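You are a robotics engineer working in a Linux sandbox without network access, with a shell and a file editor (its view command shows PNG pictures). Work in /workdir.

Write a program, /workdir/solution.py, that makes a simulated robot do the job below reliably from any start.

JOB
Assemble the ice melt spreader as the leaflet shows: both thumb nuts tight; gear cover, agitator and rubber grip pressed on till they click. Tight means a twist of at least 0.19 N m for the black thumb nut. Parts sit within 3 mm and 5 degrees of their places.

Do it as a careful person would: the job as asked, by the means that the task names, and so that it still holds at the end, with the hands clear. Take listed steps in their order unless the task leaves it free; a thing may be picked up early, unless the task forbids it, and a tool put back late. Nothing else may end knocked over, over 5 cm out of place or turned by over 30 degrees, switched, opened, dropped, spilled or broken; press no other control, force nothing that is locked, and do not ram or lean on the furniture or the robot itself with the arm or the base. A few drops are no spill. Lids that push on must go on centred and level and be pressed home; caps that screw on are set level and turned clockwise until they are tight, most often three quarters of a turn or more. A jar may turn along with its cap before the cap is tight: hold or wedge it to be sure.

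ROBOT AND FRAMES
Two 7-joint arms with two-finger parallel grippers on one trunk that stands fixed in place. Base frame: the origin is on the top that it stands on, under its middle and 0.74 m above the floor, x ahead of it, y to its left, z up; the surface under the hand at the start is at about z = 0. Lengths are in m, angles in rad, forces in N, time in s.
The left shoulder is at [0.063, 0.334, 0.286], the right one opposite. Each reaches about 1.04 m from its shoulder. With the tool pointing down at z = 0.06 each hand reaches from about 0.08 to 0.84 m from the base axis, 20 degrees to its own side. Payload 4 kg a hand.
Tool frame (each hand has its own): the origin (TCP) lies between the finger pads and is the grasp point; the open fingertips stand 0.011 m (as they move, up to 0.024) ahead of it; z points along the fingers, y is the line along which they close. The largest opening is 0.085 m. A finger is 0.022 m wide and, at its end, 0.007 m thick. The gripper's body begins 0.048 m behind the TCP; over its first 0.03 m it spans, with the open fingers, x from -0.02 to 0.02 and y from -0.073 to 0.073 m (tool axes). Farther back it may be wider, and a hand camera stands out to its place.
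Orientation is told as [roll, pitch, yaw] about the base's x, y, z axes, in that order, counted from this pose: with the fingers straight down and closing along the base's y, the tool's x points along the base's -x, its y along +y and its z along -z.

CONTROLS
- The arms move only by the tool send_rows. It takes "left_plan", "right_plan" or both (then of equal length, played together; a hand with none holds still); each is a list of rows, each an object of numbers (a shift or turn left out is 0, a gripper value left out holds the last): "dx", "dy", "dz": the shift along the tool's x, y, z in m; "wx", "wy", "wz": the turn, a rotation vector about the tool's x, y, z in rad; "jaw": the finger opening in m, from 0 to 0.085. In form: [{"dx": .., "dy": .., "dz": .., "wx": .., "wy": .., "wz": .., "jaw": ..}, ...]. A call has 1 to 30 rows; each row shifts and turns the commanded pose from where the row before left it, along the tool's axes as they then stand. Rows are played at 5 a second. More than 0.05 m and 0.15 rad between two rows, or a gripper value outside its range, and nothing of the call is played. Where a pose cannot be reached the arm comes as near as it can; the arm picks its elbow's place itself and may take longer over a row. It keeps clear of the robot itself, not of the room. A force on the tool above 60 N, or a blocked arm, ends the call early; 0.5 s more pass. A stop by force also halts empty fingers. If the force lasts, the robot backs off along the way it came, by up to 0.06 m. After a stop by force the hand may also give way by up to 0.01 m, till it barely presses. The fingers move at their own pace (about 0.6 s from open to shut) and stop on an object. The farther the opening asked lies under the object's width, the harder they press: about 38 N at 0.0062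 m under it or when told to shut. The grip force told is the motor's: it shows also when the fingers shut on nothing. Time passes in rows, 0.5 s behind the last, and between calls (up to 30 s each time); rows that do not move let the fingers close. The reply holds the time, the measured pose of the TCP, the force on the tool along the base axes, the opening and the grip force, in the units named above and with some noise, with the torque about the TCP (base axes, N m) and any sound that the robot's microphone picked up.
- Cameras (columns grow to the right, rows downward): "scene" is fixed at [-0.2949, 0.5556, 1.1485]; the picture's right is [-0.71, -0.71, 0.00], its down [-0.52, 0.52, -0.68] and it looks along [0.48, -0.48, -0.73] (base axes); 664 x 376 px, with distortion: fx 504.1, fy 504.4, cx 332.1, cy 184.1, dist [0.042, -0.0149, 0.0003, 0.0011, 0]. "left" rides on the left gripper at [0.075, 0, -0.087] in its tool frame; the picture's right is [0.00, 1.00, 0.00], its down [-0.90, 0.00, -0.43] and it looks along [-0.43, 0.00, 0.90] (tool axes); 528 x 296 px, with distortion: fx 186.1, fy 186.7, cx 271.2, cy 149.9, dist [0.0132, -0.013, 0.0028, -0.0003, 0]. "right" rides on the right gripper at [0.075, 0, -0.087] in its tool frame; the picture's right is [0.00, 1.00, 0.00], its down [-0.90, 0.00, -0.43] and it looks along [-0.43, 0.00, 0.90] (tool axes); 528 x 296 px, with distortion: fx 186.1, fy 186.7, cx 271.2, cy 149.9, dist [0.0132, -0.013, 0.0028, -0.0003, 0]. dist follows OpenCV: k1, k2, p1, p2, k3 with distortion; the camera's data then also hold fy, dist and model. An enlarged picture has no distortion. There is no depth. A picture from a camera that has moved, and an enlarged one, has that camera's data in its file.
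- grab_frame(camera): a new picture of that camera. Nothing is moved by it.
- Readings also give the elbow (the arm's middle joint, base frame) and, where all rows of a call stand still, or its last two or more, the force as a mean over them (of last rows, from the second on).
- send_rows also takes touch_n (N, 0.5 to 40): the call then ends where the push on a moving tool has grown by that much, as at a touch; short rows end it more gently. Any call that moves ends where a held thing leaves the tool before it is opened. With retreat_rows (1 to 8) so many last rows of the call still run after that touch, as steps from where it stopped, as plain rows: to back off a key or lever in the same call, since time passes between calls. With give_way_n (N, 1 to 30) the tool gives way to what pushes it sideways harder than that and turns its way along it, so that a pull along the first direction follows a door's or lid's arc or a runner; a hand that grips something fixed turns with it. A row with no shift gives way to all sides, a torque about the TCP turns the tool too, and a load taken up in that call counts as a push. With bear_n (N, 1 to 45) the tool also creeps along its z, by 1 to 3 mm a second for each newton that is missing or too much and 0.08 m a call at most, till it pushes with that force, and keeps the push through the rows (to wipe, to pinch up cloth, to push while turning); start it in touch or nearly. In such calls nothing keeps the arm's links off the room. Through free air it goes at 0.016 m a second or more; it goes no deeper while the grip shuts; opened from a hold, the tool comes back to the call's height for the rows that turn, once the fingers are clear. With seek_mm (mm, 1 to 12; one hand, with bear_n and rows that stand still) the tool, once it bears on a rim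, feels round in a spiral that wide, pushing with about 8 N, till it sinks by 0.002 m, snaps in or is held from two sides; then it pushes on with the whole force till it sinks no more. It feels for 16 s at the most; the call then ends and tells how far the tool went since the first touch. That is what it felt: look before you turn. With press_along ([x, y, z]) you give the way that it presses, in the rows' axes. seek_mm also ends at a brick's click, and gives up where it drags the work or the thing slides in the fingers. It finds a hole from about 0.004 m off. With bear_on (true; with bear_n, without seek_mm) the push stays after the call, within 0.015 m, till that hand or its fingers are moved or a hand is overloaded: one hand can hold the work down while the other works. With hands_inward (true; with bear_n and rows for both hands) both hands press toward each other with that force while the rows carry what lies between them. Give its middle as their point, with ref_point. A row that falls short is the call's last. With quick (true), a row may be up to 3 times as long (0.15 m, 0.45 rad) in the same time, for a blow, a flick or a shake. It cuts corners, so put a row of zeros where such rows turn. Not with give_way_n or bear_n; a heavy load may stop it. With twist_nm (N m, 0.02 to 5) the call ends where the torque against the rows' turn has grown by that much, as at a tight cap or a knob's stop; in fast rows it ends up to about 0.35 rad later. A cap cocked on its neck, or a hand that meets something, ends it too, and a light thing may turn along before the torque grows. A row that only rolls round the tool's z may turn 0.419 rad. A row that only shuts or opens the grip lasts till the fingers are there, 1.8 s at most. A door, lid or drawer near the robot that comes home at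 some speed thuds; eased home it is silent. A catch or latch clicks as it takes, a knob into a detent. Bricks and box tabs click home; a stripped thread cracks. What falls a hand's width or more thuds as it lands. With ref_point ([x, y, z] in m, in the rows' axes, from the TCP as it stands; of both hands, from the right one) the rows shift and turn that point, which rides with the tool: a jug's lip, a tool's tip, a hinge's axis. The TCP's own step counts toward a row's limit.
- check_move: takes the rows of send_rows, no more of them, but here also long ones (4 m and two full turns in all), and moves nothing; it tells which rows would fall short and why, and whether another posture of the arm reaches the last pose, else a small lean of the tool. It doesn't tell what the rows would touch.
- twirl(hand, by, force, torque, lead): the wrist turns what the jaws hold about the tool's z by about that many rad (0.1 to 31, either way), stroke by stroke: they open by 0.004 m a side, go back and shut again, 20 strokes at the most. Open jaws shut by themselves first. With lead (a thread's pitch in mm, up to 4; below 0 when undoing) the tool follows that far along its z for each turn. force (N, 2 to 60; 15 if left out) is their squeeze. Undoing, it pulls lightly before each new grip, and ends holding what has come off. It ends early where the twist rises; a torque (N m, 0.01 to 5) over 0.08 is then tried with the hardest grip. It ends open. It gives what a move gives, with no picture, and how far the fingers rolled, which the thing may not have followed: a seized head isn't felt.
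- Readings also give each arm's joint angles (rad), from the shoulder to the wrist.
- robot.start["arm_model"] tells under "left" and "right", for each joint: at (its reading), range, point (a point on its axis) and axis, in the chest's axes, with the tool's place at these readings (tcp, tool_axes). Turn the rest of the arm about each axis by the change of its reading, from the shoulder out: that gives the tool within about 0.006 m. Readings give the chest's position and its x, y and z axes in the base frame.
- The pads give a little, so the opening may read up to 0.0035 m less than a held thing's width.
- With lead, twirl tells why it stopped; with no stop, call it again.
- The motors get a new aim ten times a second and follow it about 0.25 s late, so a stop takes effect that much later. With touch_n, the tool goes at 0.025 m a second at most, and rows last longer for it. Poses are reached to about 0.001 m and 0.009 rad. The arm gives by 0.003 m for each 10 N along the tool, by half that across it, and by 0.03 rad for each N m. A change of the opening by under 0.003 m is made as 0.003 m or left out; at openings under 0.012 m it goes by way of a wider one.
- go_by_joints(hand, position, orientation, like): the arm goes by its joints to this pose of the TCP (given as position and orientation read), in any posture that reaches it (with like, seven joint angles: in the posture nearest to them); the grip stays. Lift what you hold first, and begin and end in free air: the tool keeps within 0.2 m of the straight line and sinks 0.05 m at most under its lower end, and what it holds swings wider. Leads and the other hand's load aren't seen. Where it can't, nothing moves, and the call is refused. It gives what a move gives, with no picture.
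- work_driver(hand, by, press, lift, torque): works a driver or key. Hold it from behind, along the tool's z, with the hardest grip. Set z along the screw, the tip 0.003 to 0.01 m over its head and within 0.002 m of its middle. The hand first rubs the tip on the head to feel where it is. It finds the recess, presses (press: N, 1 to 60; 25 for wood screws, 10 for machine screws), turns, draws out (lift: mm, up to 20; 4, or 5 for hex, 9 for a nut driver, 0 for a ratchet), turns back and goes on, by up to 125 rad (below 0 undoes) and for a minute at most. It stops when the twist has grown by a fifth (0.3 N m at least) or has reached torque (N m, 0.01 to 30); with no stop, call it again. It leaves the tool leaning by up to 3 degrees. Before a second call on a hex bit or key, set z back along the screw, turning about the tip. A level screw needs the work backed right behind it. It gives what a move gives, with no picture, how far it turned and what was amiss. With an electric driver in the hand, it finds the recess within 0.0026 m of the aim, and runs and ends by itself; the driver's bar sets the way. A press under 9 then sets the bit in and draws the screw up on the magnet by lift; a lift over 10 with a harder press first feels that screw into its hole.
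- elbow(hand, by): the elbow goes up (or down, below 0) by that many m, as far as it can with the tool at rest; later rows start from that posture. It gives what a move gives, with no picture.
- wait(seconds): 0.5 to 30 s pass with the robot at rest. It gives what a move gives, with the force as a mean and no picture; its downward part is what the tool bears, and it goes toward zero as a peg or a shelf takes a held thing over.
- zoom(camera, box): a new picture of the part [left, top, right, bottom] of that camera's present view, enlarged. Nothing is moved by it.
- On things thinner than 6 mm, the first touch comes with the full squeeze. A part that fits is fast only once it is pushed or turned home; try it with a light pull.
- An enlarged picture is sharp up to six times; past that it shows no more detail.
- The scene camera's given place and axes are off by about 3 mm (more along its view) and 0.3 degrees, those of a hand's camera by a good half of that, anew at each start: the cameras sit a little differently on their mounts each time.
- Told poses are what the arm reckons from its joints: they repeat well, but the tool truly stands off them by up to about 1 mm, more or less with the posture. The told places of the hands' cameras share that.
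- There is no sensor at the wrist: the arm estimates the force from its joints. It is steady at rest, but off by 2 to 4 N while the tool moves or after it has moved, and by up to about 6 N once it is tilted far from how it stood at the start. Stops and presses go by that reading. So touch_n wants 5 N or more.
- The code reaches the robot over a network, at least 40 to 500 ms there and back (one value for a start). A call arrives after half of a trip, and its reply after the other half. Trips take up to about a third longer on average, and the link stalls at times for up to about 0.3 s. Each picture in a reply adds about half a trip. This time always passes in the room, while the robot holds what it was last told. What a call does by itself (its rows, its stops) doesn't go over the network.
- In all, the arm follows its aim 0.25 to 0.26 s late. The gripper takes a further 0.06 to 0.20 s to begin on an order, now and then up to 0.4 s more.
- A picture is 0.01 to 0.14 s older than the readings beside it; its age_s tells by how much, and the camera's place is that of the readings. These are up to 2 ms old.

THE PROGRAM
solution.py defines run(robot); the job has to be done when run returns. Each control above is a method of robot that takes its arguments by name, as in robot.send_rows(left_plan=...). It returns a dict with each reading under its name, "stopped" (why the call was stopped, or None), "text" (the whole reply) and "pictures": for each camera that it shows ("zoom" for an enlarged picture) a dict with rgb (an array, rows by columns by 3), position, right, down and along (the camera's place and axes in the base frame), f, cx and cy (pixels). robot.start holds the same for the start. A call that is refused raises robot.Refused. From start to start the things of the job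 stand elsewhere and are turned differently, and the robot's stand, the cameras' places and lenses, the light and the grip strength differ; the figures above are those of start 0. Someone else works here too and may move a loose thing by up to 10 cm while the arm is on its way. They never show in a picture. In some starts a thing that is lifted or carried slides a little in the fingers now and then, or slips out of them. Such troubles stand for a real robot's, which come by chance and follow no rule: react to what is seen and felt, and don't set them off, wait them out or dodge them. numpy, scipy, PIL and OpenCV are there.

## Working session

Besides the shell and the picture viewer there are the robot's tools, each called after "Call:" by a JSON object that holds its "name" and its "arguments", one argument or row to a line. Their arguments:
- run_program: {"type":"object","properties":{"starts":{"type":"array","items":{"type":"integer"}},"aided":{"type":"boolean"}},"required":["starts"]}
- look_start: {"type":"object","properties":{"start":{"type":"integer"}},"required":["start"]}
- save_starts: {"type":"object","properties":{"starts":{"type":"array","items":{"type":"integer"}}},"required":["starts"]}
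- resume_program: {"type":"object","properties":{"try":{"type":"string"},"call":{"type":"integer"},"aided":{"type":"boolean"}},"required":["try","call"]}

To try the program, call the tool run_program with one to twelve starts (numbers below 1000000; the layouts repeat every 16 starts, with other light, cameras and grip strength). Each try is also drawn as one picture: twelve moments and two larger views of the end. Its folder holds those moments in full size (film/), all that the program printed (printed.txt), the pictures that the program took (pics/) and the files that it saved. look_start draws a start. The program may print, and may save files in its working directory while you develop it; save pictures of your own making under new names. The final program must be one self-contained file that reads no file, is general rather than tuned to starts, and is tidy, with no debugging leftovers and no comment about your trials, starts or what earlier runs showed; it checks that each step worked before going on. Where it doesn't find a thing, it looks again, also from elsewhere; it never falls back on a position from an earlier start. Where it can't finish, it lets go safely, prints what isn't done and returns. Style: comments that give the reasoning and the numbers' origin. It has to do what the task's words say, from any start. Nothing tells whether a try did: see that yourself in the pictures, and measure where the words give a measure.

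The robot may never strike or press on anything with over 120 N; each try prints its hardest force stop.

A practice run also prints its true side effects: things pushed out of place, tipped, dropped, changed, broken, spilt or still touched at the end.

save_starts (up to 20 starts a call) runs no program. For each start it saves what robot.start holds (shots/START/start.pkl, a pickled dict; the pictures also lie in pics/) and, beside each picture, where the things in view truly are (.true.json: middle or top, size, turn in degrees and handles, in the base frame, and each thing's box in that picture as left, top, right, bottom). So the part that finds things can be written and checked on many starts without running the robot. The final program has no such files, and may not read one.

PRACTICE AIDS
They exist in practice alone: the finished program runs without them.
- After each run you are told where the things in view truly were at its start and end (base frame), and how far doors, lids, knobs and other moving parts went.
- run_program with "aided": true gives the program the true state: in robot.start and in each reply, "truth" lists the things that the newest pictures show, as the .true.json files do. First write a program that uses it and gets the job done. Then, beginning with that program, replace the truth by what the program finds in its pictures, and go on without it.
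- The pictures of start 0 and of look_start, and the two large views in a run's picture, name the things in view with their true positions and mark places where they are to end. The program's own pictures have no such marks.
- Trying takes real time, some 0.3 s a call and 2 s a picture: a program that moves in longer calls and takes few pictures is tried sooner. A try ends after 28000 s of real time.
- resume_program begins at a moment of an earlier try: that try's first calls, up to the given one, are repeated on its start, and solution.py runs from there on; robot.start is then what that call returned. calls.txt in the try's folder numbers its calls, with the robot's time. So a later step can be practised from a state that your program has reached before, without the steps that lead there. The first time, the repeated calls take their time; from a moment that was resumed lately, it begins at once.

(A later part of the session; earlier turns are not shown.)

```bash
cd /workdir; cat src/f_table.py
```

```text
# ---------------------------------------------------------------- how each part is taken

PAD = 11 * MM       # half the width of a finger


# The tool's pose in the part's frame, the width between the fingers, how poor a choice it is, and
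# whether the part can be put in with it or only carried.
Grasp = collections.namedtuple('Grasp', 'pose width cost fits')


def pinch(tilt, width, tips):
    """The tool's pose on a vertical hub at the origin, leaning by tilt degrees about the line along
    which the fingers close, with their lowest corner at the height tips (mm)."""
    T = turn(y=tilt * DEG) @ DOWN
    tip, side = fingertip(width), -np.sign(T[2, 0])
    contact, corner = apply(T, [(side * PAD * abs(np.sin(tilt * DEG)), 0, tip - 5 * MM), (side * PAD, 0, tip)])
    return shift(-contact[0], 0, tips * MM - corner[2]) @ T


def crosswise(tilt, side, width, depth, along, corner=0):
    """The tool's pose across a part that lies with its x axis down. The fingers lean by tilt degrees
    toward the part's -z end and reach depth mm below its axis; their ends lie at z = along mm, or with
    corner = -1 the corner nearer that end does."""
    T = turn(y=(90 + tilt) * DEG) @ turn(z=np.pi * (side < 0))
    ends = apply(T, [(side * PAD, 0, fingertip(width)), (-side * PAD, 0, fingertip(width))])
    at = ends[0] if corner else (ends[:, 0].max(), 0, ends[ends[:, 0].argmax(), 2] if abs(tilt) > 20 else ends[:, 2].mean())
    return shift(*(np.array([depth, 0, along]) * MM - at)) @ T


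class Loose(Thing):
    """A thing that stands loose on the table. It has this colour, and it looks the same again after a
    turn by period degrees (0: after any turn)."""

    # How far a fit may move it from the guess: it stands level, on a table known to a millimetre.
    freedom = (3 * MM, 3 * MM, 0.7 * MM, 0.004, 0.004, 0.1)
    plain = 0.72        # the share of its edges that tells it from anything else on the table

    def __init__(self, name, shape, colour, period):
        super().__init__(name, shape)
        self.colour, self.period, self.lost = colour, period * DEG, True
        self.mark = self.outline        # the points that enclose what has its colour
        self.fitted = None              # its pose in the body's frame once it is mounted there
        self.lead = 0.0                 # by what share of its edges its pose has beaten the look-alike

    def lose(self, T=None):
        """It has to be looked for anew. Its last pose, or T, tells where to begin."""
        self.lost, self.pose = True, self.pose if T is None else T

    def rests(self):
        """The ways in which it may lie on the table, as poses at the origin."""
        return [np.eye(4)]

    def spins(self, rest):
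        """Headings to try for it, so close that none of its points moves by over 8 mm between two."""
        period = self.period if lean(rest) < 0.1 else 2 * np.pi
        return np.linspace(0, period, 1 + int(period / min(8 * MM / self.radius, 15 * DEG)), endpoint=False)

    def fit_frame(self, T):
        return shift(*self.centre(T))

    def opening(self, grasp):
        """How far the fingers are opened to take it; within the assembly there is little room."""
        return min(grasp.width + (18 if self.fitted is None else 9) * MM, WIDE)

    def twin(self, T):
        """Another pose in which it looks much like it does at T, if there is one."""
        return None


class Body(Loose):
    pushed = False
    plain = 0.68        # it has many edges, so chance matches fewer of them

    def twin(self, T):
        return T @ turn(z=np.pi)

    def grasps(self):
        """It can be pushed over the table by the gearbox's flat sides."""
        return [Grasp(shift(x * MM) @ turn(z=yaw) @ pinch(tilt, 68 * MM, 38), 68 * MM, abs(tilt) / 15 + abs(x) / 20, False)
                for x in (-6, 0, 6) for yaw in (0, np.pi) for tilt in (0, 12, -12, 24, -24)]


class Part(Loose):
    """A part that stands on the table and is taken from above by a round hub.

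    seat is its pose in the body's frame. width is the hub's, tips the fingertips' height on the part,
    and guides the heights above its seat at which it meets a shaft, post or rim (all in millimetres)."""

    stands = True
    swing = 0.0         # how far the hand rolls to and fro at the seat
    tilts = (0, 15, -15, 30, -30, 45, -45)

    def __init__(self, name, shape, colour, period, seat, width, tips, guides, clicks=False, on_spindle=False):
        super().__init__(name, shape, colour, period)
        self.seat, self.clicks, self.on_spindle = seat, clicks, on_spindle
        self.width, self.tips, self.guides = width * MM, tips, np.array(guides) * MM
        self.clicked = False

    def is_on(self):
        """Whether it is so far on that it is only to be set right, since pulling might lift the body."""
        height = np.inf if self.fitted is None else self.fitted[2, 3] - self.seat[2, 3]
        return self.clicked or height < (self.guides[-1] - 1.5 * MM if self.clicks else 5 * MM)

    def usable(self, hold):
        """Whether it can be put in while it has this pose in the tool frame."""
        return True

    def grasps(self):
        return [Grasp(turn(z=yaw) @ pinch(tilt, self.width, self.tips), self.width, abs(tilt) / 15, True)
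                for tilt in self.tilts for yaw in np.arange(24) * 15 * DEG]

    def seats(self):
        """The poses in the body's frame that all count as its seat."""
        return [self.seat @ turn(z=a) for a in np.arange(0, 2 * np.pi - 1e-6, self.period or 15 * DEG)]

    def lying(self, T):
        """Its pose when it rests on the bare table, at the place and heading of T."""
        return upright(*T[:2, 3], heading(T))

    def squeezed(self, direction, width):
        """Its shape between fingers that close along this direction and stand so far apart."""
        return self.shape


class Cover(Part):
    """Its boss twists in the fingers at the first touch, and the skirt fits within a degree only. So it
    is taken across its flat sides, by a hand that leans out of the spindle's way."""

    def grasps(self):
        sides = [Grasp(shift(x * MM) @ turn(z=yaw) @ pinch(tilt, 68 * MM, 9), 68 * MM, abs(x - 5) / 15 + abs(tilt) / 40, True)
                 for x in (-9, -3, 3, 9, 15, 21) for yaw in (0, np.pi) for tilt in (12, -12, 20, -20, 28, -28, 36, -36)]
        return sides + [grasp._replace(cost=grasp.cost + 5) for grasp in super().grasps()]

    def twin(self, T):
        return nudge(T, (0, 0, 0, 0, 0, np.pi), T @ shift(*self.middle))


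class Nut(Part):
    """The wrist can turn it only if the fingers stand along its axis."""

    plain = 0.62        # its knurled rim is no clean edge
    swing = 1.2

    def grasps(self):
        return [grasp._replace(fits=grasp.cost == 0) for grasp in super().grasps()]

    def is_on(self):
        return self.fitted is not None and self.fitted[2, 3] - self.seat[2, 3] < self.guides[0] + 2 * MM

    def usable(self, hold):
        return lean(hold @ DOWN) < 4 * DEG and norm(hold[:2, 3]) < 2.5 * MM


class Hopper(Part):
    """It is wider than the jaws open, so they pinch the wall of its rim."""

    def grasps(self):
        return [Grasp(turn(z=yaw) @ shift(y=side * 60.5 * MM) @ pinch(tilt, self.width, self.tips), self.width, abs(tilt) / 15, True)
                for tilt in self.tilts[:5] for side in (-1, 1) for yaw in np.arange(24) * 15 * DEG]


class Crank(Part):
    """It is taken by the flat sides of its arm: anywhere else the hand would meet the body's posts."""

    freedom = (3 * MM, 3 * MM, 1.5 * MM, 0.05, 0.05, 0.1)
    stands = False

    def __init__(self, *arguments):
        super().__init__(*arguments)
        self.mark = self.outline[self.outline[:, 2] > 68 * MM]      # only its knob is red

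    def rests(self):
        return [self.lying(turn(y=90 * DEG)), shift(z=50 * MM) @ turn(y=90 * DEG)]

    def lying(self, T):
        """Out of its rest it lies on its gear and its knob, and its axle rises by 21 degrees."""
        return upright(*T[:2, 3], np.arctan2(T[1, 2], T[0, 2]), 18.5 * MM) @ turn(y=69 * DEG)

    def grasps(self):
        # With side 1 the camera looks down on the gear. The pad's corner stays 3 mm off the fork.
        found = [Grasp(crosswise(tilt, side, self.width, 14, 58.5, -1), self.width, abs(tilt - 20) / 15 + 1.5 * (side < 0), True)
                 for tilt in (0, 10, 20, 30, 40) for side in (1, -1)]
        # Just to move it, the round sleeve on its axle allows the hand to lean any way.
        return found + [Grasp(turn(z=roll * DEG) @ crosswise(tilt, side, self.width, 10, 37), self.width,
                              1 + abs(tilt - 20) / 20 + abs(roll) / 20, False)
                        for tilt in (-25, -10, 5, 20, 35, 50) for side in (1, -1) for roll in (0, -18, 18, -35, 35)]


class Grip(Part):
    """It lies on its side (its x axis down) and has to stand, so the tool leans halfway at both ends."""

    freedom = (3 * MM, 3 * MM, 0.7 * MM, 0.01, 0.01, 0.1)
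    stands = False

    def rests(self):
        return [self.lying(turn(y=90 * DEG))]

    def lying(self, T):
        return upright(*T[:2, 3], np.arctan2(T[1, 2], T[0, 2]), 14.5 * MM) @ turn(y=90 * DEG)

    def twin(self, T):
        return nudge(T, (0, 0, 0, np.pi, 0, 0), T @ shift(*self.middle))

    def squeezed(self, direction, width):
        """The hollow rubber goes oval over its whole length."""
        return Group([(self.shape, pose(np.eye(3) - (1 - width / (29.4 * MM)) * np.outer(direction, direction)))])

    def grasps(self):
        return [Grasp(turn(z=roll * DEG) @ crosswise(tilt, side, self.width, 5.5 if roll else 11.5, along), self.width,
                      abs(tilt - 45) / 20 + (60 - along) / 30 + abs(roll) / 15 + 0.5 * (side < 0), tilt > 20 and along > 40)
                for tilt in (45, 35, 55, 25, 10, -10, -30) for along in (60, 45, 28) for side in (1, -1)
                for roll in (0, -15, 15)]


def part_list():
    """The parts in the leaflet's order."""

    def at(z, xy=(0, 0)):
        return shift(xy[0] * MM, xy[1] * MM, z * MM)

    return [
        Part('gear spindle', spindle_shape(), 'plain', 30, at(25.2), 8, 92, [9.8]),
        Crank('gear crank', crank_shape(), 'red', 360, at(50, (15.25, 0)) @ turn(y=90 * DEG), 14.5, 0, [8]),
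        Cover('gear cover', cover_shape(), 'plain', 360, at(50), 22, 27.8, [68.5, 6], clicks=True, on_spindle=True),
        Part('spinner disc', spinner_shape(), 'orange', 90, at(86), 20, 12.5, [56.5], on_spindle=True),
        Part('hopper deck', deck_shape(), 'plain', 180, at(110), 57, 6.5, [32, 12], on_spindle=True),
        *[Nut('black thumb nut', nut_shape(), 'plain', 0, at(114, stud), 25, 3, [8]) for stud in STUDS],
        Part('flow disc', flow_disc_shape(), 'yellow', 180, at(114), 16.6, 8, [28], on_spindle=True),
        Part('agitator', agitator_shape(), 'red', 180, at(133), 16.8, 9, [9], clicks=True, on_spindle=True),
        Grip('rubber grip', grip_shape(), 'plain', 0, at(28, GRIP_POST), 28, 0, [83], clicks=True),
        Hopper('hopper', hopper_shape(), 'blue', 0, at(114), 3, 65, [13]),
        Part('lump sieve', sieve_shape(), 'mesh', 30, at(172), 16, 9, [22]),
    ]
```

```bash
cd /workdir; cat src/g_search.py src/h_plan.py
```

```text
# ---------------------------------------------------------------- finding things on the table

# Colours as log(red / green), log(blue / green) and log(green), each less the table's own value, which
# takes out a camera's cast and gain. Black, grey and white count as one, since shading mixes them up.
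COLOURS = {'table': [(0, 0, 0.1), (0, 0, -0.5)], 'wood': [(0.13, -0.09, -0.25)], 'blue': [(-0.42, 0.6, -0.9)],
           'yellow': [(0.17, -0.75, -0.1)], 'orange': [(0.52, -0.26, -0.3)], 'red': [(0.8, 0, -0.9)],
           'plain': [(-0.02, 0.08, -1.2), (-0.05, 0.16, -0.5), (-0.03, 0.14, 0.1)]}


def colour_masks(view, table):
    """For each colour the pixels that have it. table holds points that mostly show the bare top."""
    logs = np.log(view.rgb.astype(np.float32) + 8)
    tint = logs[..., [0, 2, 1]] - logs[..., [1, 1, 1]] * (1, 1, 0)
    x, y = np.round(view.project(table[view.clear(table)])).astype(int).T
    tint -= np.median(tint[y, x], axis=0) if len(x) else 0
    distances = [np.min([np.linalg.norm((tint - sample) * (1, 1, 0.2), axis=2) for sample in samples], axis=0)
                 for samples in COLOURS.values()]
    nearest = np.argmin(distances, axis=0)
    masks = {name: np.uint8(nearest == i) for i, name in enumerate(COLOURS)}
    # Where blue blends into the table's beige, the pixels look grey.
    masks['plain'][cv2.dilate(masks['blue'], np.ones((5, 5))) > 0] = 0
    # The sieve's ribs are too thin to show a colour, but they are darker than the gaps between them.
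    masks['mesh'] = np.uint8(cv2.morphologyEx(logs[..., 1], cv2.MORPH_BLACKHAT, np.ones((9, 9))) > 0.3)
    return masks


def hull(pixels):
    return cv2.convexHull(np.float32(pixels))


def centroid(outline):
    moments = cv2.moments(outline)
    return np.array([moments['m10'], moments['m01']]) / max(moments['m00'], 1e-6)


def patches(mask):
    """The convex outlines of a mask's patches; small gaps are closed, as those between a sieve's ribs."""
    count, labels, stats, _ = cv2.connectedComponentsWithStats(cv2.morphologyEx(mask, cv2.MORPH_CLOSE, np.ones((3, 3))))
    corners = np.array([(0.5, 0), (-0.5, 0), (0, 0.5), (0, -0.5)])[:, None]
    return [hull(np.vstack(np.argwhere(labels == i)[:, ::-1] + corners)) for i in range(1, count) if stats[i, 4] > 12]


def placings(view, patch, thing, mark):
    """Poses in which the thing's mark would cover this patch, with the shares of overlap, the best first."""
    found, area = [], cv2.contourArea(patch)
    for rest in thing.rests():
        for angle in thing.spins(rest):
            T = turn(z=angle) @ rest
            middle = apply(T, mark).mean(0)
            spot = view.on_level(centroid(patch), middle[2])[0]
            T = shift(*spot - middle) @ T
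            outline = hull(view.project(apply(T, mark)))
            if not 0.25 < area / cv2.contourArea(outline) < 4:
                break
            T = shift(*spot - view.on_level(centroid(outline), middle[2])[0]) @ T
            outline = outline + np.float32(centroid(patch) - centroid(outline))
            common = cv2.intersectConvexConvex(outline, patch)[0]
            found.append((common / (area + cv2.contourArea(outline) - common), T))
    found.sort(key=FIRST, reverse=True)
    # A small mark tells nothing of the heading, so all poses that do nearly as well are kept.
    return [entry for entry in found if entry[0] > max(0.4, found[0][0] - (0.12 if mark is thing.outline else 1))]


class Table:
    """The two hands, and the things that they have found."""

    def __init__(self, robot):
        self.robot, self.room = robot, Room()
        self.hands = [Hand(robot, name, self.room) for name in ('left', 'right')]
        self.hands[0].other, self.hands[1].other = self.hands[::-1]
        self.body, self.parts = Body('spreader body', body_shape(), 'blue', 360), part_list()
        self.holder, self.rest = Loose('spindle holder', holder_shape(), 'wood', 90), Loose('crank rest', rest_shape(), 'wood', 360)
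        self.leaflet, self.trunk = Thing('spreader leaflet', leaflet_shape(), 20 * MM), Thing('trunk', trunk_shape(), 10 * MM)
        self.trunk.pose = np.eye(4)
        self.room.things += [self.body, *self.parts, self.holder, self.rest, self.leaflet, self.trunk]

    def mounted(self):
        return [part for part in self.parts if part.fitted is not None]

    def assembly(self, without=None):
        return Group([(self.body.shape, np.eye(4))] + [(p.shape, p.fitted) for p in self.mounted() if p is not without])

    def set_body(self, T):
        self.body.pose = T
        for part in self.mounted():
            part.pose = T @ part.fitted

    def known(self):
        astray = self.mounted() if self.body.lost else []
        return [thing for thing in self.room.things
                if thing.pose is not None and not getattr(thing, 'lost', False) and thing not in astray]

    def around(self, thing, point):
        """The other things that may hide what lies at this point."""
        return [(other.shape, other.pose) for other in self.known()
                if other is not thing and norm(other.centre() - point) < other.radius + 0.15]

    def top(self, grow=0.0):
        """Points on the table's top, which is 1.3 m wide and 0.86 m deep, before and beside the leaflet."""
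        points = [(x, y, 0) for x in np.arange(-0.68 - grow, 0.05 + grow, 0.03) for y in np.arange(-0.6 - grow, 0.61 + grow, 0.03)]
        return apply(self.leaflet.pose, [p for p in points if p[0] < -0.1 or abs(p[1]) > 0.23])

    def find_leaflet(self):
        """The leaflet is the one tall thing on the table and stands at its far edge, before the wall."""
        shape = self.leaflet.shape
        face = np.array([(-95 + 143 * s, y, 3 + 261 * s) for s in np.linspace(0.05, 0.95, 12) for y in range(-195, 196, 26)]) * MM
        guesses = [turn(z=angle * DEG) @ shift(x, y) for angle in range(-72, 73, 4)
                   for x in np.arange(0.3, 0.9, 0.125) for y in np.arange(-0.5, 0.51, 0.125)]
        for attempt in range(3):
            views = [hand.look() for hand in self.hands] + [View(self.hands[0].call('grab_frame', camera='scene')['pictures']['scene'])]
            found = []
            for _, T in sweep(views, shape, guesses, grid(0.09, 0.015), 0.015, keep=15):
                spins = [spun(T, angle * DEG, T[:3, 3]) for angle in range(-2, 3)]
                score, T = sweep(views, shape, spins, grid(0.016, 0.004), 0.004)[0]
                # Planks and table edges also make long lines, but only print has edges in all directions.
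                busy = [0.0]
                for view in views:
                    x, y = np.round(view.project(apply(T, face)[view.clear(apply(T, face))])).astype(int).T
                    busy += list(view.slopes(0.015 / view.pixel(T[:3, 3]))[:, y, x].min(0))
                found.append((score * min(1, np.percentile(busy, 30) / 0.035), T))
            score, T = max(found, key=FIRST)
            say(f'leaflet {score:.2f}', against(self.leaflet, T))  # DEV
            if score > 0.36 - 0.03 * attempt:
                self.leaflet.pose, self.room.wall = T, T @ shift(0.12)
                return
            # Up and toward its own shoulder a hand meets nothing, and it sees more of the table.
            for hand in self.hands:
                hand.move(shift(*0.06 * (unit((hand.arm.shoulder - hand.tool[:3, 3]) * (1, 1, 0)) + UP)) @ hand.aim)
        raise Trouble('the leaflet is not to be seen')

    def missing(self):
        """The things that are to be looked for, the largest first: they may hold or mimic smaller ones."""
        return sorted([thing for thing in self.room.things if getattr(thing, 'lost', False)], key=lambda thing: -thing.radius)

    def right_way_round(self, thing, shape, views, T, others):
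        """Of the pose T and its look-alike, the one that the pictures so far have favoured in sum."""
        twin = thing.twin(T)
        if twin is not None:
            twin = locate(views, shape, twin, thing.freedom, thing.fit_frame, 4 * MM, (0.0,), others)[1]
            thing.lead += support(views, shape, T, others)[0] - support(views, shape, twin, others)[0]
            say(f'  flip lead {thing.lead:.2f}', against(thing, T))  # DEV
        T, thing.lead = twin if thing.lead < 0 else T, abs(thing.lead)
        return T

    def confirm(self, hand, thing, guesses):
        """Tries the guesses on an enlarged picture, and takes the thing as found if one of them fits."""
        shape = self.assembly() if thing is self.body else thing.shape
        others = self.around(thing, thing.centre(guesses[0]))
        if hand.camera(hand.tool, hand.width).clear(apply(guesses[0], thing.outline), others).mean() < 0.5:
            return
        views = [hand.look(np.vstack([apply(T, shape.outline()) for T in guesses]), 10 * MM)]
        found = sweep(views, shape, guesses, grid(12 * MM, 2 * MM), 2 * MM, others, 5)
        share, T = best_fit(views, shape, [T for _, T in found], thing.freedom, thing.fit_frame, others, 4 * MM)
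        # The fit may have caught on edges next to the right ones, so its surroundings are tried too.
        if 0.4 < share < 0.85:
            spins = np.arange(-6, 7) * 1.5 * MM / thing.radius
            share, T = locate(views, shape, T, thing.freedom, thing.fit_frame, 9 * MM, spins, others)
        note('find ' + thing.name, share, T, T, views, shape, others)  # DEV
        (say if share > 0.55 else log)(f'  {thing.name.split()[-1]} {share:.2f}', against(thing, T))  # DEV
        if share > thing.plain:
            thing.lost, thing.lead = False, 0.0
            thing.pose = self.right_way_round(thing, shape, views, T, others)
            if thing is self.body:
                self.set_body(thing.pose)

    def scan(self, hand):
        """Looks for the missing things where the hand's camera shows patches of their colours."""
        if not hand.calibrated and not hand.held:
            hand.calibrate()
        view = hand.look()
        note('scan', 0, np.eye(4), np.eye(4), [view], Shape(), [])  # DEV
        seen = {colour: patches(mask) for colour, mask in colour_masks(view, self.top()).items() if colour != 'table'}
        spindle, top = self.parts[0], hull(self.top()[:, :2])
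        if self.body.lost and self.mounted():
            # The parts on it hide its colour, so it is looked for by its edges, around where it stood.
            spins = [spun(self.body.pose, angle, self.body.centre()) for angle in np.arange(60) * 6 * DEG]
            self.confirm(hand, self.body, [T for _, T in sweep([view], self.assembly(), spins, grid(0.12, 6 * MM), 6 * MM)])
        for thing in self.missing():
            taken = [hull(view.project(apply(other.pose, other.outline))) for other in self.known()
                     if (other is not self.rest or thing.colour != 'red') and view.clear(other.centre()[None])[0]]
            free = [patch for patch in seen[thing.colour]
                    if all(cv2.pointPolygonTest(outline, centroid(patch), False) < 0 for outline in taken)]
            options = []
            for found in filter(None, (placings(view, patch, thing, thing.mark) for patch in free)):
                spot = apply(found[0][1], thing.mark).mean(0)
                if cv2.pointPolygonTest(top, spot[:2], True) > -0.1 and norm(spot - view.eye) < 0.7 \
                        and view.clear(spot[None], [(self.leaflet.shape, self.leaflet.pose)])[0]:
                    options.append((found[0][0], [T for _, T in found]))
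            for _, guesses in sorted(options, key=FIRST, reverse=True)[:3]:
                if thing.lost:
                    self.confirm(hand, thing, guesses)
        # The spindle's steel mirrors the table, so it is looked for in its holder.
        if spindle.lost and not self.holder.lost and view.clear(self.holder.centre()[None])[0]:
            self.confirm(hand, spindle, [self.holder.pose @ upright(0, 0, angle * DEG, 5 * MM) for angle in range(0, 30, 5)])

    def covered(self, hand, T, points):
        """Which points the hand's camera would see well, with the tool at T."""
        camera = hand.camera(T, hand.width, hand.load())
        near = np.linalg.norm((points - camera.eye)[:, :2], axis=1) < 0.8 * camera.eye[2]
        return near & camera.inside(camera.project(points), 25) & camera.clear(points)

    def search(self, wanted, near):
        """Looks from place to place till the wanted things are found, first around the point near."""
        points = self.top()
        interest = 1 / (1 + (np.linalg.norm(points - near, axis=1) / (0.15 if len(wanted) < 3 else 0.6)) ** 2)
        for hand in self.hands:
            seen = self.covered(hand, hand.tool, points)
            if interest[seen].sum() > 0.1 * interest.sum() and hand.tool[2, 3] > 0.2 and any(thing.lost for thing in wanted):
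                self.scan(hand)
                interest[seen] *= 0.25
        places = []
        for hand, spot, yaw in itertools.product(self.hands, grid(0.6, 0.12) + (0.39, 0, 0.3), np.arange(4) * np.pi / 2):
            T = shift(*spot) @ turn(z=yaw) @ DOWN
            q = hand.arm.solve(T, 0.3) if any(thing.lost for thing in wanted) else None
            if q is not None and hand.clearance(q, hand.width, load=hand.held and (hand.held, hand.hold)) > 0.04:
                places.append((hand, T, q, self.covered(hand, T, points)))
        for _ in range(10):
            if not places or not any(thing.lost for thing in wanted):
                break
            # A hand that holds a part is left at rest if the other one can do as well.
            worth = [interest[seen].sum() / (4 + norm(q - hand.q) + strain(hand, q) + 6 * bool(hand.held)) for hand, _, q, seen in places]
            hand, T, _, seen = places.pop(int(np.argmax(worth)))
            try:
                hand.travel(T)
            except Trouble:
                continue
            log('lookout', hand.name, f1(T[:3, 3], n=0), f'{heading(T @ DOWN) / DEG:.0f}')  # DEV
            self.scan(hand)
            interest[seen] *= 0.25

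    def find(self, things):
        """Makes sure that these things are found. If one stays missing, another may have been taken for it."""
        for thing, doubt in itertools.product(things, (False, True)):
            if thing.lost:
                near = apply(self.leaflet.pose, (-0.35, 0, 0)) if thing.pose is None else thing.centre()
                for other in self.parts if doubt else []:
                    other.lost |= other.fitted is None and all(hand.held is not other for hand in self.hands)
                # The spindle is found by its holder, and the crank's rest may have been moved along with it.
                self.holder.lost |= thing is self.parts[0]
                self.rest.lost |= thing is self.parts[1]
                self.search([thing], near * (1, 1, 0))
            if thing.lost and doubt:
                raise Trouble(f'the {thing.name} is not to be found')


# ---------------------------------------------------------------- choosing hands and grasps

HOVER = 0.09        # the hand's height over a grasp when it takes its first close look
EASY, AWKWARD = 2.5, 3.5        # costs of a plan; a hand that leans by 30 degrees costs 2


class Planner(Table):
    """Finds the ways in which the parts can be moved without the hands touching anything else."""

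    def __init__(self, robot):
        super().__init__(robot)
        self.passages = {}
        self.mishaps = collections.Counter()        # by hand and part; a hand that has failed costs more

    def over_seat(self, part, seat):
        """How far above its seat a part hangs clear of all that stands under it."""
        own, below = apply(seat, part.outline), self.assembly(part).outline()
        near = cdist(below[:, :2], own[:, :2]).min(1) < 20 * MM
        return max(below[near, 2].max() - own[:, 2].min(), part.guides[0]) + 12 * MM

    def passage(self, hand, T, height, jaw, skip, swing=0.0):
        """A cost for going down to the tool pose T from this height above it, and for rolling to and fro
        there by swing; infinite without room."""
        key = (hand, skip, round(height, 3), round(jaw, 3), (np.round(T, 4) + 0.0).tobytes())
        if key not in self.passages:
            q = hand.arm.solve(T, 0.2)
            room = -1 if q is None else hand.line_clearance([raised(T, height), T], jaw, [skip])
            for angle in (swing, -swing) if swing and room >= 0 else ():
                room = min(room, *(hand.clearance(posture, jaw + 8 * MM, [skip], avoid=hand.other.shoulder)
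                                   - (abs(posture[6]) > 2.7) for posture in hand.arm.rolled(q, angle)))
            self.passages[key] = np.inf if room < 0 else strain(hand, q) + max(0.0, 1 - room / 0.008)
        return self.passages[key]

    def take_cost(self, hand, part, T, grasp):
        return self.passage(hand, T @ grasp.pose, HOVER, part.opening(grasp), part)

    def best_seat(self, hand, part, grasp):
        """Of the part's equal seats, the one that the hand reaches best with this grasp, and its cost."""
        height, jaw = self.over_seat(part, part.seat) + 5 * MM, grasp.width + 6 * MM
        return min(((self.passage(hand, self.body.pose @ seat @ grasp.pose, height, jaw, part, part.swing), seat)
                    for seat in part.seats()), key=FIRST)

    def plan(self, part, T, limit=np.inf):
        """The cost, the hand and the grasp with which the part goes best to its seat, from the pose T if given."""
        best = (limit, None, None)
        for grasp, hand in itertools.product(sorted(part.grasps(), key=lambda grasp: grasp.cost), self.hands):
            cost = grasp.cost + self.mishaps[hand, part]
            if cost < best[0] and grasp.fits:
                cost += 0 if T is None else 0.5 * self.take_cost(hand, part, T, grasp)
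                if cost < best[0]:
                    best = min(best, (cost + self.best_seat(hand, part, grasp)[0], hand, grasp), key=FIRST)
        return best

    def free_spots(self, part):
        """Empty places on the table between the things on it, first those that both hands reach well."""
        known = [thing for thing in self.room.things if thing.pose is not None]
        table = hull([thing.centre()[:2] for thing in known] + [point[:2] for point in self.top(-0.1)])
        spots = []
        for x, y, _ in grid(0.36, 0.04) + (0.4, 0, 0):
            others = [thing for thing in known if thing is not part]
            room = min(thing.shape.distance(apply(inv(thing.pose), [(x, y, 0.01), (x, y, 0.1)])).min() for thing in others)
            if room > part.radius + 0.012 and cv2.pointPolygonTest(table, (x, y), False) > 0:
                spots.append((np.hypot(x - 0.4, y) - 3 * min(room - part.radius, 0.05), np.array([x, y, 0])))
        return [spot for _, spot in sorted(spots, key=FIRST)]

    def put_downs(self, part, takes):
        """For each free spot, the ways (cost, hand, grasp, pose) to put the part down there after these takes."""
        lying = part.lying(part.pose)
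        for spot in self.free_spots(part)[:25] if takes else []:
            options = []
            for angle in np.arange(12) * 30 * DEG:
                T = shift(*spot) @ turn(z=angle) @ shift(*-part.centre(lying) * (1, 1, 0)) @ lying
                options.append((*min(((c + self.take_cost(h, part, T, g), h, g) for c, h, g in takes), key=FIRST), T))
            yield sorted([option for option in options if option[0] < np.inf], key=FIRST)

    def detour(self, part, limit):
        """A hand, a grasp and a place to put the part down, from where it goes in at a cost below limit."""
        takes = [(grasp.cost + self.mishaps[hand, part] + self.take_cost(hand, part, part.pose, grasp), hand, grasp)
                 for grasp in part.grasps() for hand in self.hands]
        for options in self.put_downs(part, sorted([take for take in takes if take[0] < np.inf], key=FIRST)[:6]):
            for _, hand, grasp, T in options[:12 if part.period or not part.stands else 1]:
                if self.plan(part, T, limit)[1]:
                    return hand, grasp, T
        return None

    def hardest(self, T, limit):
        """The highest cost of putting any part in, if the bare body stood at T."""
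        home, poses, worst = self.body.pose, [part.pose for part in self.parts], 0
        self.body.pose = T
        self.passages.clear()
        for part in self.parts:
            worst = max(worst, self.plan(part, None, limit)[0]) if worst < limit else worst
            part.fitted, part.pose = part.seat, T @ part.seat
        for part, before in zip(self.parts, poses):
            part.fitted, part.pose = None, before
        self.body.pose = home
        self.passages.clear()
        return worst

    def better_stand(self):
        """A hand, a grasp and a pose to push the bare body to, if it stands so close to an arm that a
        part is awkward to put in. The smallest push that helps is taken."""
        body, others = self.body, [thing for thing in self.known() if thing is not self.body]
        cost = self.hardest(body.pose, 9)
        if cost < AWKWARD:
            return None
        takes = [(grasp.cost + self.passage(hand, body.pose @ grasp.pose, HOVER, body.opening(grasp), None), hand, grasp)
                 for grasp in body.grasps() for hand in self.hands]
        pushes = itertools.product(grid(45 * MM, 15 * MM), np.array([0, -25, 25, -50, 50]) * DEG)
        best = None
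        for offset, angle in sorted(pushes, key=lambda push: norm(push[0]) + 0.03 * abs(push[1])):
            T = shift(*offset) @ spun(body.pose, angle, body.centre())
            swept = np.vstack([apply(between(body.pose, T, share), body.outline) for share in (0.3, 0.6, 1)])
            if cost > EASY and min(thing.shape.distance(apply(inv(thing.pose), swept)).min() for thing in others) > 10 * MM:
                effort, hand, grasp = min(((c + self.take_cost(h, body, T, g), h, g) for c, h, g in takes), key=FIRST)
                found = self.hardest(T, cost - 0.5) if effort < np.inf else cost
                if found < cost - 0.5:
                    cost, best = found, (hand, grasp, T)
        say('stand', cost, best and (best[0].name, f1((best[2] - body.pose)[:2, 3]), wrap(heading(best[2]) - heading(body.pose)) / DEG))  # DEV
        return best
```

```bash
cd /workdir; cat src/e_motion.py
```

```text
# ---------------------------------------------------------------- moving

class Trouble(Exception):
    """A step did not go as it should; it is tried again from what is then seen."""


class Askew(Trouble):
    """The part sits so badly in the fingers that it has to be put down and taken anew."""


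class Refusal(Trouble):
    """The robot would not make a move."""


class Thing:
    """Something in the room, with its pose once that is known."""

    def __init__(self, name, shape, margin=2 * MM):
        self.name, self.shape, self.margin = name, shape, margin
        self.pose = None
        self.set_shape(shape)

    def set_shape(self, shape):
        self.shape, self.outline = shape, shape.outline()
        self.middle = (self.outline.min(0) + self.outline.max(0)) / 2
        self.radius = np.linalg.norm(self.outline - self.middle, axis=1).max() + 5 * MM

    def centre(self, T=None):
        return apply(self.pose if T is None else T, self.middle)


class Room:
    """All that the hands must keep off."""

    def __init__(self):
        self.things = []
        self.wall = None        # a pose on the table's far edge whose x axis points into the wall

    def clearance(self, balls, skip=()):
        """The least free space around these balls, less each obstacle's margin; 0.05 m at most."""
        centres, radii = balls[:, :3], balls[:, 3]
        # Only the fingertips have any business near the table.
        least = min(0.05, np.min(centres[:, 2] - radii - 0.2 * (radii - 4 * MM)))
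        if self.wall is not None:
            # A shelf juts out from the wall to 0.11 m before the table's edge, from 0.55 m up.
            # The wall's direction is taken from the leaflet, which stands askew by up to 5 degrees;
            # the 2 cm of free air on all long ways cover part of that doubt.
            local = apply(inv(self.wall), centres)
            ahead = -local[:, 0] - np.maximum(0.08 * np.abs(local[:, 1]) - 0.02, 0)
            shelf = np.hypot(np.maximum(ahead - 0.115, 0), np.maximum(0.54 - centres[:, 2], 0))
            least = min(least, np.min(np.minimum(ahead + 0.01, shelf) - radii))
        for thing in self.things:
            if thing.pose is None or thing in skip:
                continue
            near = np.linalg.norm(centres - thing.centre(), axis=1) - radii - thing.radius - thing.margin < least
            if near.any():
                gaps = thing.shape.distance(apply(inv(thing.pose), centres[near])) - radii[near]
                least = min(least, gaps.min() - thing.margin)
        return least


def gap(a, b):
    """The least distance between two sets of balls."""
    return float(np.min(cdist(a[:, :3], b[:, :3]) - a[:, 3:] - b[:, 3]))


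class Hand:
    """One arm with its gripper and camera."""

    def __init__(self, robot, name, room):
        self.robot, self.name, self.room, self.other = robot, name, room, None
        start = robot.start
        chest = pose(np.array(start['chest axes'], float).T, start['chest position'])
        self.arm = Kinematics(start['arm_model'][name], chest)
        column = Thing(name + ' column', Shape().tube(47, 0, 335), 6 * MM)
        column.pose = shift(*self.arm.shoulder[:2])
        self.column = column
        self.shoulder = np.r_[self.arm.shoulder, 0.06][None]       # a ball that stays even when the arm leans away
        room.things.append(column)
        self.lens = View(start['pictures'][name])
        self.held, self.hold = None, None   # the part in the fingers, and its pose in the tool frame
        self.grasp, self.first_hold = None, None    # the hold as it was planned, and as it first came out
        self.calibrated, self.refused = False, []   # refused: postures, each with that of the other arm
        self.note(start)
        self.aim, self.jaw, self.settled = self.tool, WIDE, True
        self.mount = inv(self.tool) @ self.lens.pose        # the camera's pose in the tool frame

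    # -- readings

    def note(self, reply):
        self.reply = reply
        angles = Rotation.from_euler('xyz', reply[self.name + '_orientation'])
        self.tool = pose(angles.as_matrix(), reply[self.name + '_position']) @ DOWN
        self.q = np.array(reply[self.name + '_joint angles'], float)
        self.width = reply[self.name + '_width']
        self.force, self.twist = np.array(reply[self.name + '_ft_force'], float), reply[self.name + '_torque'][2]
        if self.held:
            self.held.pose = self.tool @ self.hold

    def call(self, control, **arguments):
        try:
            reply = getattr(self.robot, control)(**arguments)
        except self.robot.Refused as refusal:
            raise Refusal(f'the {self.name} arm refused {control}: {refusal}') from None
        # A snap is told once, in whichever reply comes next; a picture's reply has no readings.
        if self.held and 'snap' in reply.get('heard', ''):
            self.held.clicked = True
        if control not in ('grab_frame', 'zoom'):
            self.note(reply)
            self.other.note(reply)
            self.settled = False
        trace(self, control, arguments, reply)  # DEV
        if 'blocked' in str(reply.get('stopped')):
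            self.aim = self.tool
            raise Trouble(f'the {self.name} arm was blocked')
        # The jaws are told to go well under a part's width, and only the part keeps them from it.
        if self.held and self.width < self.jaw + 1.2 * MM:
            part, self.held, self.aim = self.held, None, self.tool
            dropped(self, part, reply)  # DEV
            part.lose(part.lying(part.pose))
            raise Trouble(f'the {part.name} has slipped out')
        return reply

    def settle(self):
        """The arm creeps on by some 0.5 mm after a call has returned."""
        if not self.settled:
            self.call('wait', seconds=0.5)
        self.settled = True

    # -- looking

    def screens(self, tool, jaw, load=None):
        """What hides the room from the hand's camera: the fingers and a load (shape, pose in the tool)."""
        return [(finger_screen(jaw), tool)] + ([(load[0], tool @ load[1])] if load else [])

    def held_shape(self):
        return self.held.squeezed(self.hold[1, :3], self.width)

    def load(self):
        return (self.held_shape(), self.hold) if self.held else None

    def camera(self, tool, jaw, load=None):
        """The camera as it would be with the tool there."""
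        return Camera(tool @ self.mount, self.lens.f, self.lens.centre, self.lens.size,
                      self.screens(tool, jaw, load))

    def look(self, points=None, border=0.0):
        """A new picture: the whole view, or enlarged to hold these points with a border around."""
        self.settle()
        if points is None:
            picture = self.call('grab_frame', camera=self.name)['pictures'][self.name]
        else:
            box = zoom_box(self.camera(self.tool, self.width), points, border)
            picture = self.call('zoom', camera=self.name, box=box)['pictures']['zoom']
        # The camera's told place stands about 1 mm off the tool's, so it is reckoned from the tool.
        view = View(picture, self.tool @ self.mount, self.screens(self.tool, self.width, self.load()))
        keep(view, picture)  # DEV
        return view

    def calibrate(self):
        """Finds how the camera truly sits on the hand, from the fingers that it sees."""
        pads = pad_shape(self.width)
        views = [self.look(apply(self.tool, (0, side * (self.width / 2 + 3 * MM), -0.008)), 0.018) for side in (-1, 1)]
        for view in views:
            view.screens = []
        eye = views[0].pose
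        guess = sweep(views, pads, [self.tool], grid(8 * MM, 0.7 * MM, np.eye(3)), 0.7 * MM)[0][1]
        T = refine(views, pads, guess, (2 * MM,) * 3 + (0.004,) * 3, eye, reach=1 * MM)
        note('pads', support(views, pads, T)[0], T, self.tool, views, pads, ())  # DEV
        if support(views, pads, T)[0] > 0.8:
            self.mount, self.calibrated = inv(T) @ eye, True

    # -- checking moves beforehand

    def balls(self, q, jaw):
        """The tool's pose and the balls of the arm; the first three lie at its own column."""
        tool, links = self.arm.link_balls(q)
        hand = hand_balls(round(jaw, 3))
        return tool, np.vstack([links, np.c_[apply(tool, hand[:, :3]), hand[:, 3]]])

    def clearance(self, q, jaw, skip=(), load=None, avoid=None):
        """The least free space around the arm, and around a load (thing, pose in the tool), in posture q."""
        tool, balls = self.balls(q, jaw)
        skip = [*skip, self.held]
        least = min(self.room.clearance(balls[9:], skip), self.room.clearance(balls[:9], skip + [self.column]),
                    gap(balls[16:], balls[:7]))
        if load:
            points = apply(tool @ load[1], load[0].outline)
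            points = np.c_[points, np.full(len(points), 4 * MM)]
            least = min(least, self.room.clearance(points, skip + [load[0]]), gap(points, balls[:9]))
            balls = np.vstack([balls, points])
        if avoid is not None:
            least = min(least, gap(balls, avoid) - 0.02)
        return least

    def line_clearance(self, poses, jaw, skip=()):
        """The least free space along straight moves through poses; negative if the arm can't follow."""
        least, last = 1.0, None
        for A, B in zip(poses, poses[1:]):
            count = 2 + int(norm(B[:3, 3] - A[:3, 3]) / 0.025)
            for share in np.linspace(0, 1, count)[(0 if last is None else 1):]:
                # The margin leaves room for the elbow, which wanders a little in straight moves.
                q = self.arm.solve(between(A, B, share), 0.15)
                if q is None or (last is not None and np.abs(q - last).max() > 1.0):
                    return -1.0
                least, last = min(least, self.clearance(q, jaw, skip, avoid=self.other.shoulder)), q
                if least < 0:
                    return least
        return least

    # -- moves

    def move(self, goal, step=0.03, jaw=None, still=0, **options):
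        """Goes straight to goal, in rows of at most step, and stands still for some rows more."""
        start = self.aim
        count = max(1, int(np.ceil(max(norm(goal[:3, 3] - start[:3, 3]) / step, norm(rotvec(inv(start) @ goal)) / 0.1))))
        poses = [between(start, goal, i / count) for i in range(count + 1)]
        rows = [dict(zip(('dx', 'dy', 'dz', 'wx', 'wy', 'wz'), np.r_[D[:3, 3], rotvec(D)].tolist()))
                for D in (inv(A) @ B for A, B in zip(poses, poses[1:]))] + [{'dz': 0.0}] * still
        if jaw is not None:
            rows[0]['jaw'] = self.jaw = float(jaw)
        for first in range(0, len(rows), 30):
            reply = self.call('send_rows', **{self.name + '_plan': rows[first:first + 30]}, **options)
            if reply['stopped']:
                break
        # Rows count from the commanded pose; a stop or a press sets that to where the tool is.
        self.aim = self.tool if reply['stopped'] or 'bear_n' in options else goal
        self.settled = still >= 3 and not reply['stopped']
        return reply

    def reach(self, goal, step=5 * MM, point=(0, 0, 0), within=1.5 * MM, force=8):
        """Goes straight to goal through free air, and corrects until this point of the tool is there."""
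        for attempt in range(4):
            if self.move(goal, step, still=3, touch_n=force)['stopped']:
                raise Trouble(f'the {self.name} hand met something: {self.reply["stopped"]}')
            miss = apply(self.tool, point) - apply(goal, point)
            twist = rotvec(self.tool @ inv(goal))
            if norm(miss) > 12 * MM or norm(twist) > 0.1:
                self.aim = self.tool
                raise Trouble(f'the {self.name} arm fell short')
            if norm(miss[:2]) < within and abs(miss[2]) < 1.5 * MM and norm(twist) < 0.012:
                break
            # The arm lands on a grid of about 1 mm and 0.01 rad, so a full correction overshoots.
            if attempt < 3:
                self.aim = pose(turn(*twist * (norm(twist) > 0.009))[:3, :3] @ goal[:3, :3], goal[:3, 3] + 0.7 * miss)

    def jaws(self, opening):
        self.jaw = float(np.clip(opening, 0, WIDE))
        return self.call('send_rows', **{self.name + '_plan': [{'jaw': self.jaw}, {'dz': 0.0}, {'dz': 0.0}]})

    def follow(self, path):
        """Goes by the joints through these postures."""
        for end in path:
            start = self.q
            # Short legs leave the robot no choice of its own about the way between.
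            count = 1 + int(np.abs((end - start) * (1, 1, 1, 0.8, 0.6, 0.6, 0.25)).max() / 0.9)
            for q in np.linspace(start, end, count + 1)[1:]:
                goal = self.arm.forward(q)[0]
                angles = Rotation.from_matrix((goal @ DOWN)[:3, :3]).as_euler('xyz')
                try:
                    reply = self.call('go_by_joints', hand=self.name, position=goal[:3, 3].tolist(),
                                      orientation=angles.tolist(), like=q.tolist())
                except Refusal:
                    self.refused.append((q, self.other.q))
                    raise
                if reply['stopped'] or norm(self.tool[:3, 3] - goal[:3, 3]) > 0.01:
                    self.aim = self.tool
                    raise Trouble(f'the {self.name} arm was stopped on its way: {reply["stopped"]}')
                self.aim = goal

    def rests(self):
        """Postures with the hand high, all round: from leaning right back to hanging 0.4 m out, and
        stretched upward, which gets an arm past the shelf where its shoulder stands close to the wall."""
        bends = ((-0.85, 1.7, 1.85), (-0.35, 2.1, 1.39), (-0.05, 1.95, 1.24), (0.3, 1.55, 1.29), (-0.55, 0.6, 0.4))
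        return [np.array([azimuth, rise, 0, bend, 0, flex, 0]) * self.arm.signs
                for azimuth in np.arange(-165, 166, 15) * DEG for rise, bend, flex in bends]

    def route(self, goal, other):
        """The shortest chain of postures to goal through free air, with the other arm in posture other."""
        avoid = self.other.balls(other, self.other.width)[1]
        refused = [q for q, theirs in self.refused if norm(theirs - other) < 0.3]

        @functools.lru_cache(None)
        def room(q):
            return self.clearance(np.array(q), self.width, load=self.held and (self.held, self.hold), avoid=avoid)

        ends = [(self.arm.forward(q)[0], room(tuple(q))) for q in (self.q, goal)]

        def roomy(q):
            """2 cm of free air; less only close to an end of the way that has less itself."""
            tool = self.arm.forward(q)[0][:3, 3]
            if any(norm(q - bad) < min(0.2, 0.5 * norm(self.q - bad)) for bad in refused):
                return False
            return room(tuple(q)) >= min([0.02] + [left - 2 * MM + 0.15 * norm(tool - T[:3, 3]) for T, left in ends])

        def free(a, b):
            count = 2 + int(np.abs((b - a) * (0.8, 0.8, 0.5, 0.6, 0.3, 0.3, 0.12)).max() / 0.02)
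            return all(roomy(a + (b - a) * i / count) for i in sorted(range(1, count), key=lambda i: -(i & -i)))

        if norm(goal - self.q) < 0.02 or free(self.q, goal):
            return [goal]
        above = [self.arm.solve(shift(z=z) @ T) for T, _ in ends for z in (0.05, 0.11, 0.2)]
        nodes = np.array([self.q, goal] + [q for q in above + self.rests() if q is not None and roomy(q)])
        lengths = 0.3 + np.linalg.norm((nodes[:, None] - nodes) * (1, 1, 1, 1, 0.5, 0.5, 0.15), axis=2)
        lengths[0, 1], good = np.inf, set()
        # Legs are checked only once the shortest chain uses them.
        for _ in range(500):
            before = dijkstra(lengths, indices=0, return_predecessors=True)[1]
            if before[1] < 0:
                break
            chain = [1]
            while chain[0] != 0:
                chain.insert(0, before[chain[0]])
            for leg in zip(chain, chain[1:]):
                if leg not in good and not free(*nodes[list(leg)]):
                    lengths[leg] = lengths[leg[::-1]] = np.inf
                    break
                good.add(leg)
            else:
                return list(nodes[chain[1:]])
        return None

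    def retreats(self, postures):
        """Where this arm may wait while the other one takes these postures, the best place first.
        None stands for where it is."""
        wanted = np.vstack([self.other.balls(q, WIDE)[1][::2] for q in postures])
        present = self.other.balls(self.other.q, WIDE)[1]

        def room(q):
            """The shoulder cannot get out of the way, so the free space counts only farther out."""
            balls = self.balls(q, self.width)[1]
            return min(gap(balls[3:], wanted), 0.06 + 3 * gap(balls[1:3], wanted))

        # Each arm keeps to its own side, where it is seldom in the way.
        spots = [(min(room(q), 0.16) - 0.1 * abs(q[1] + 0.85) - 0.03 * abs(q[0]) - 0.1 * (abs(q[3]) < 1), q)
                 for q in self.rests() if room(q) > 0.05 and self.clearance(q, self.width, avoid=present) > 0.02]
        # Neighbours tend to fail alike, so only places that differ are kept.
        chosen = []
        for _, q in sorted(spots, key=FIRST, reverse=True):
            chosen += [q] * all(norm(q - kept) > 0.7 for kept in chosen)
        return [None] * (room(self.q) > 0.09) + chosen[:8]

    def travel(self, T, later=()):
        """Goes to the pose T through free air; the other arm makes way for it and for later poses."""
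        wanted = [self.arm.solve(pose) for pose in (T, *later)]
        if wanted[0] is None:
            raise Trouble(f'the {self.name} arm cannot reach its goal')
        for drawn_in in (False, True):
            for spot in self.other.retreats([q for q in wanted if q is not None]):
                mine = self.route(wanted[0], self.other.q if spot is None else spot)
                theirs = [] if spot is None or mine is None else self.other.route(spot, self.q)
                if mine is not None and theirs is not None:
                    # The robot has its own idea of a free way; where it refuses one, the next is tried.
                    with contextlib.suppress(Refusal):
                        self.other.follow(theirs)
                        return self.follow(mine)
            # The arms may block each other; then this one draws in first.
            paths = (self.route(spot, self.other.q) for spot in self.retreats([self.other.q]) if spot is not None)
            self.follow([] if drawn_in else next(filter(None, paths), []))
        stuck(self, wanted)  # DEV
        raise Trouble(f'the {self.name} arm finds no free way')


def strain(hand, q):
    """A cost for postures near the ends of the joints' ranges, or with the arm stretched or folded."""
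    free = np.minimum(q - hand.arm.limits[:, 0], hand.arm.limits[:, 1] - q)
    return float(6 * np.sum(np.maximum(0.6 - free, 0) ** 2) + 0.5 * (abs(q[3]) - 1.7) ** 2)


def zoom_box(camera, points, border):
    """The part of the camera's view that holds these points; beyond six times it gains no detail."""
    pixels = camera.project(np.atleast_2d(points))
    low, high = np.clip(pixels.min(0), 0, camera.size), np.clip(pixels.max(0), 0, camera.size)
    span = high - low + 2 * border / camera.pixel(np.mean(np.atleast_2d(points), axis=0))
    half = camera.size / 2 * np.clip((span / camera.size).max(), 1 / 6, 0.98)
    middle = np.clip((low + high) / 2, half, camera.size - half)
    return np.r_[middle - half, middle + half].tolist()
```

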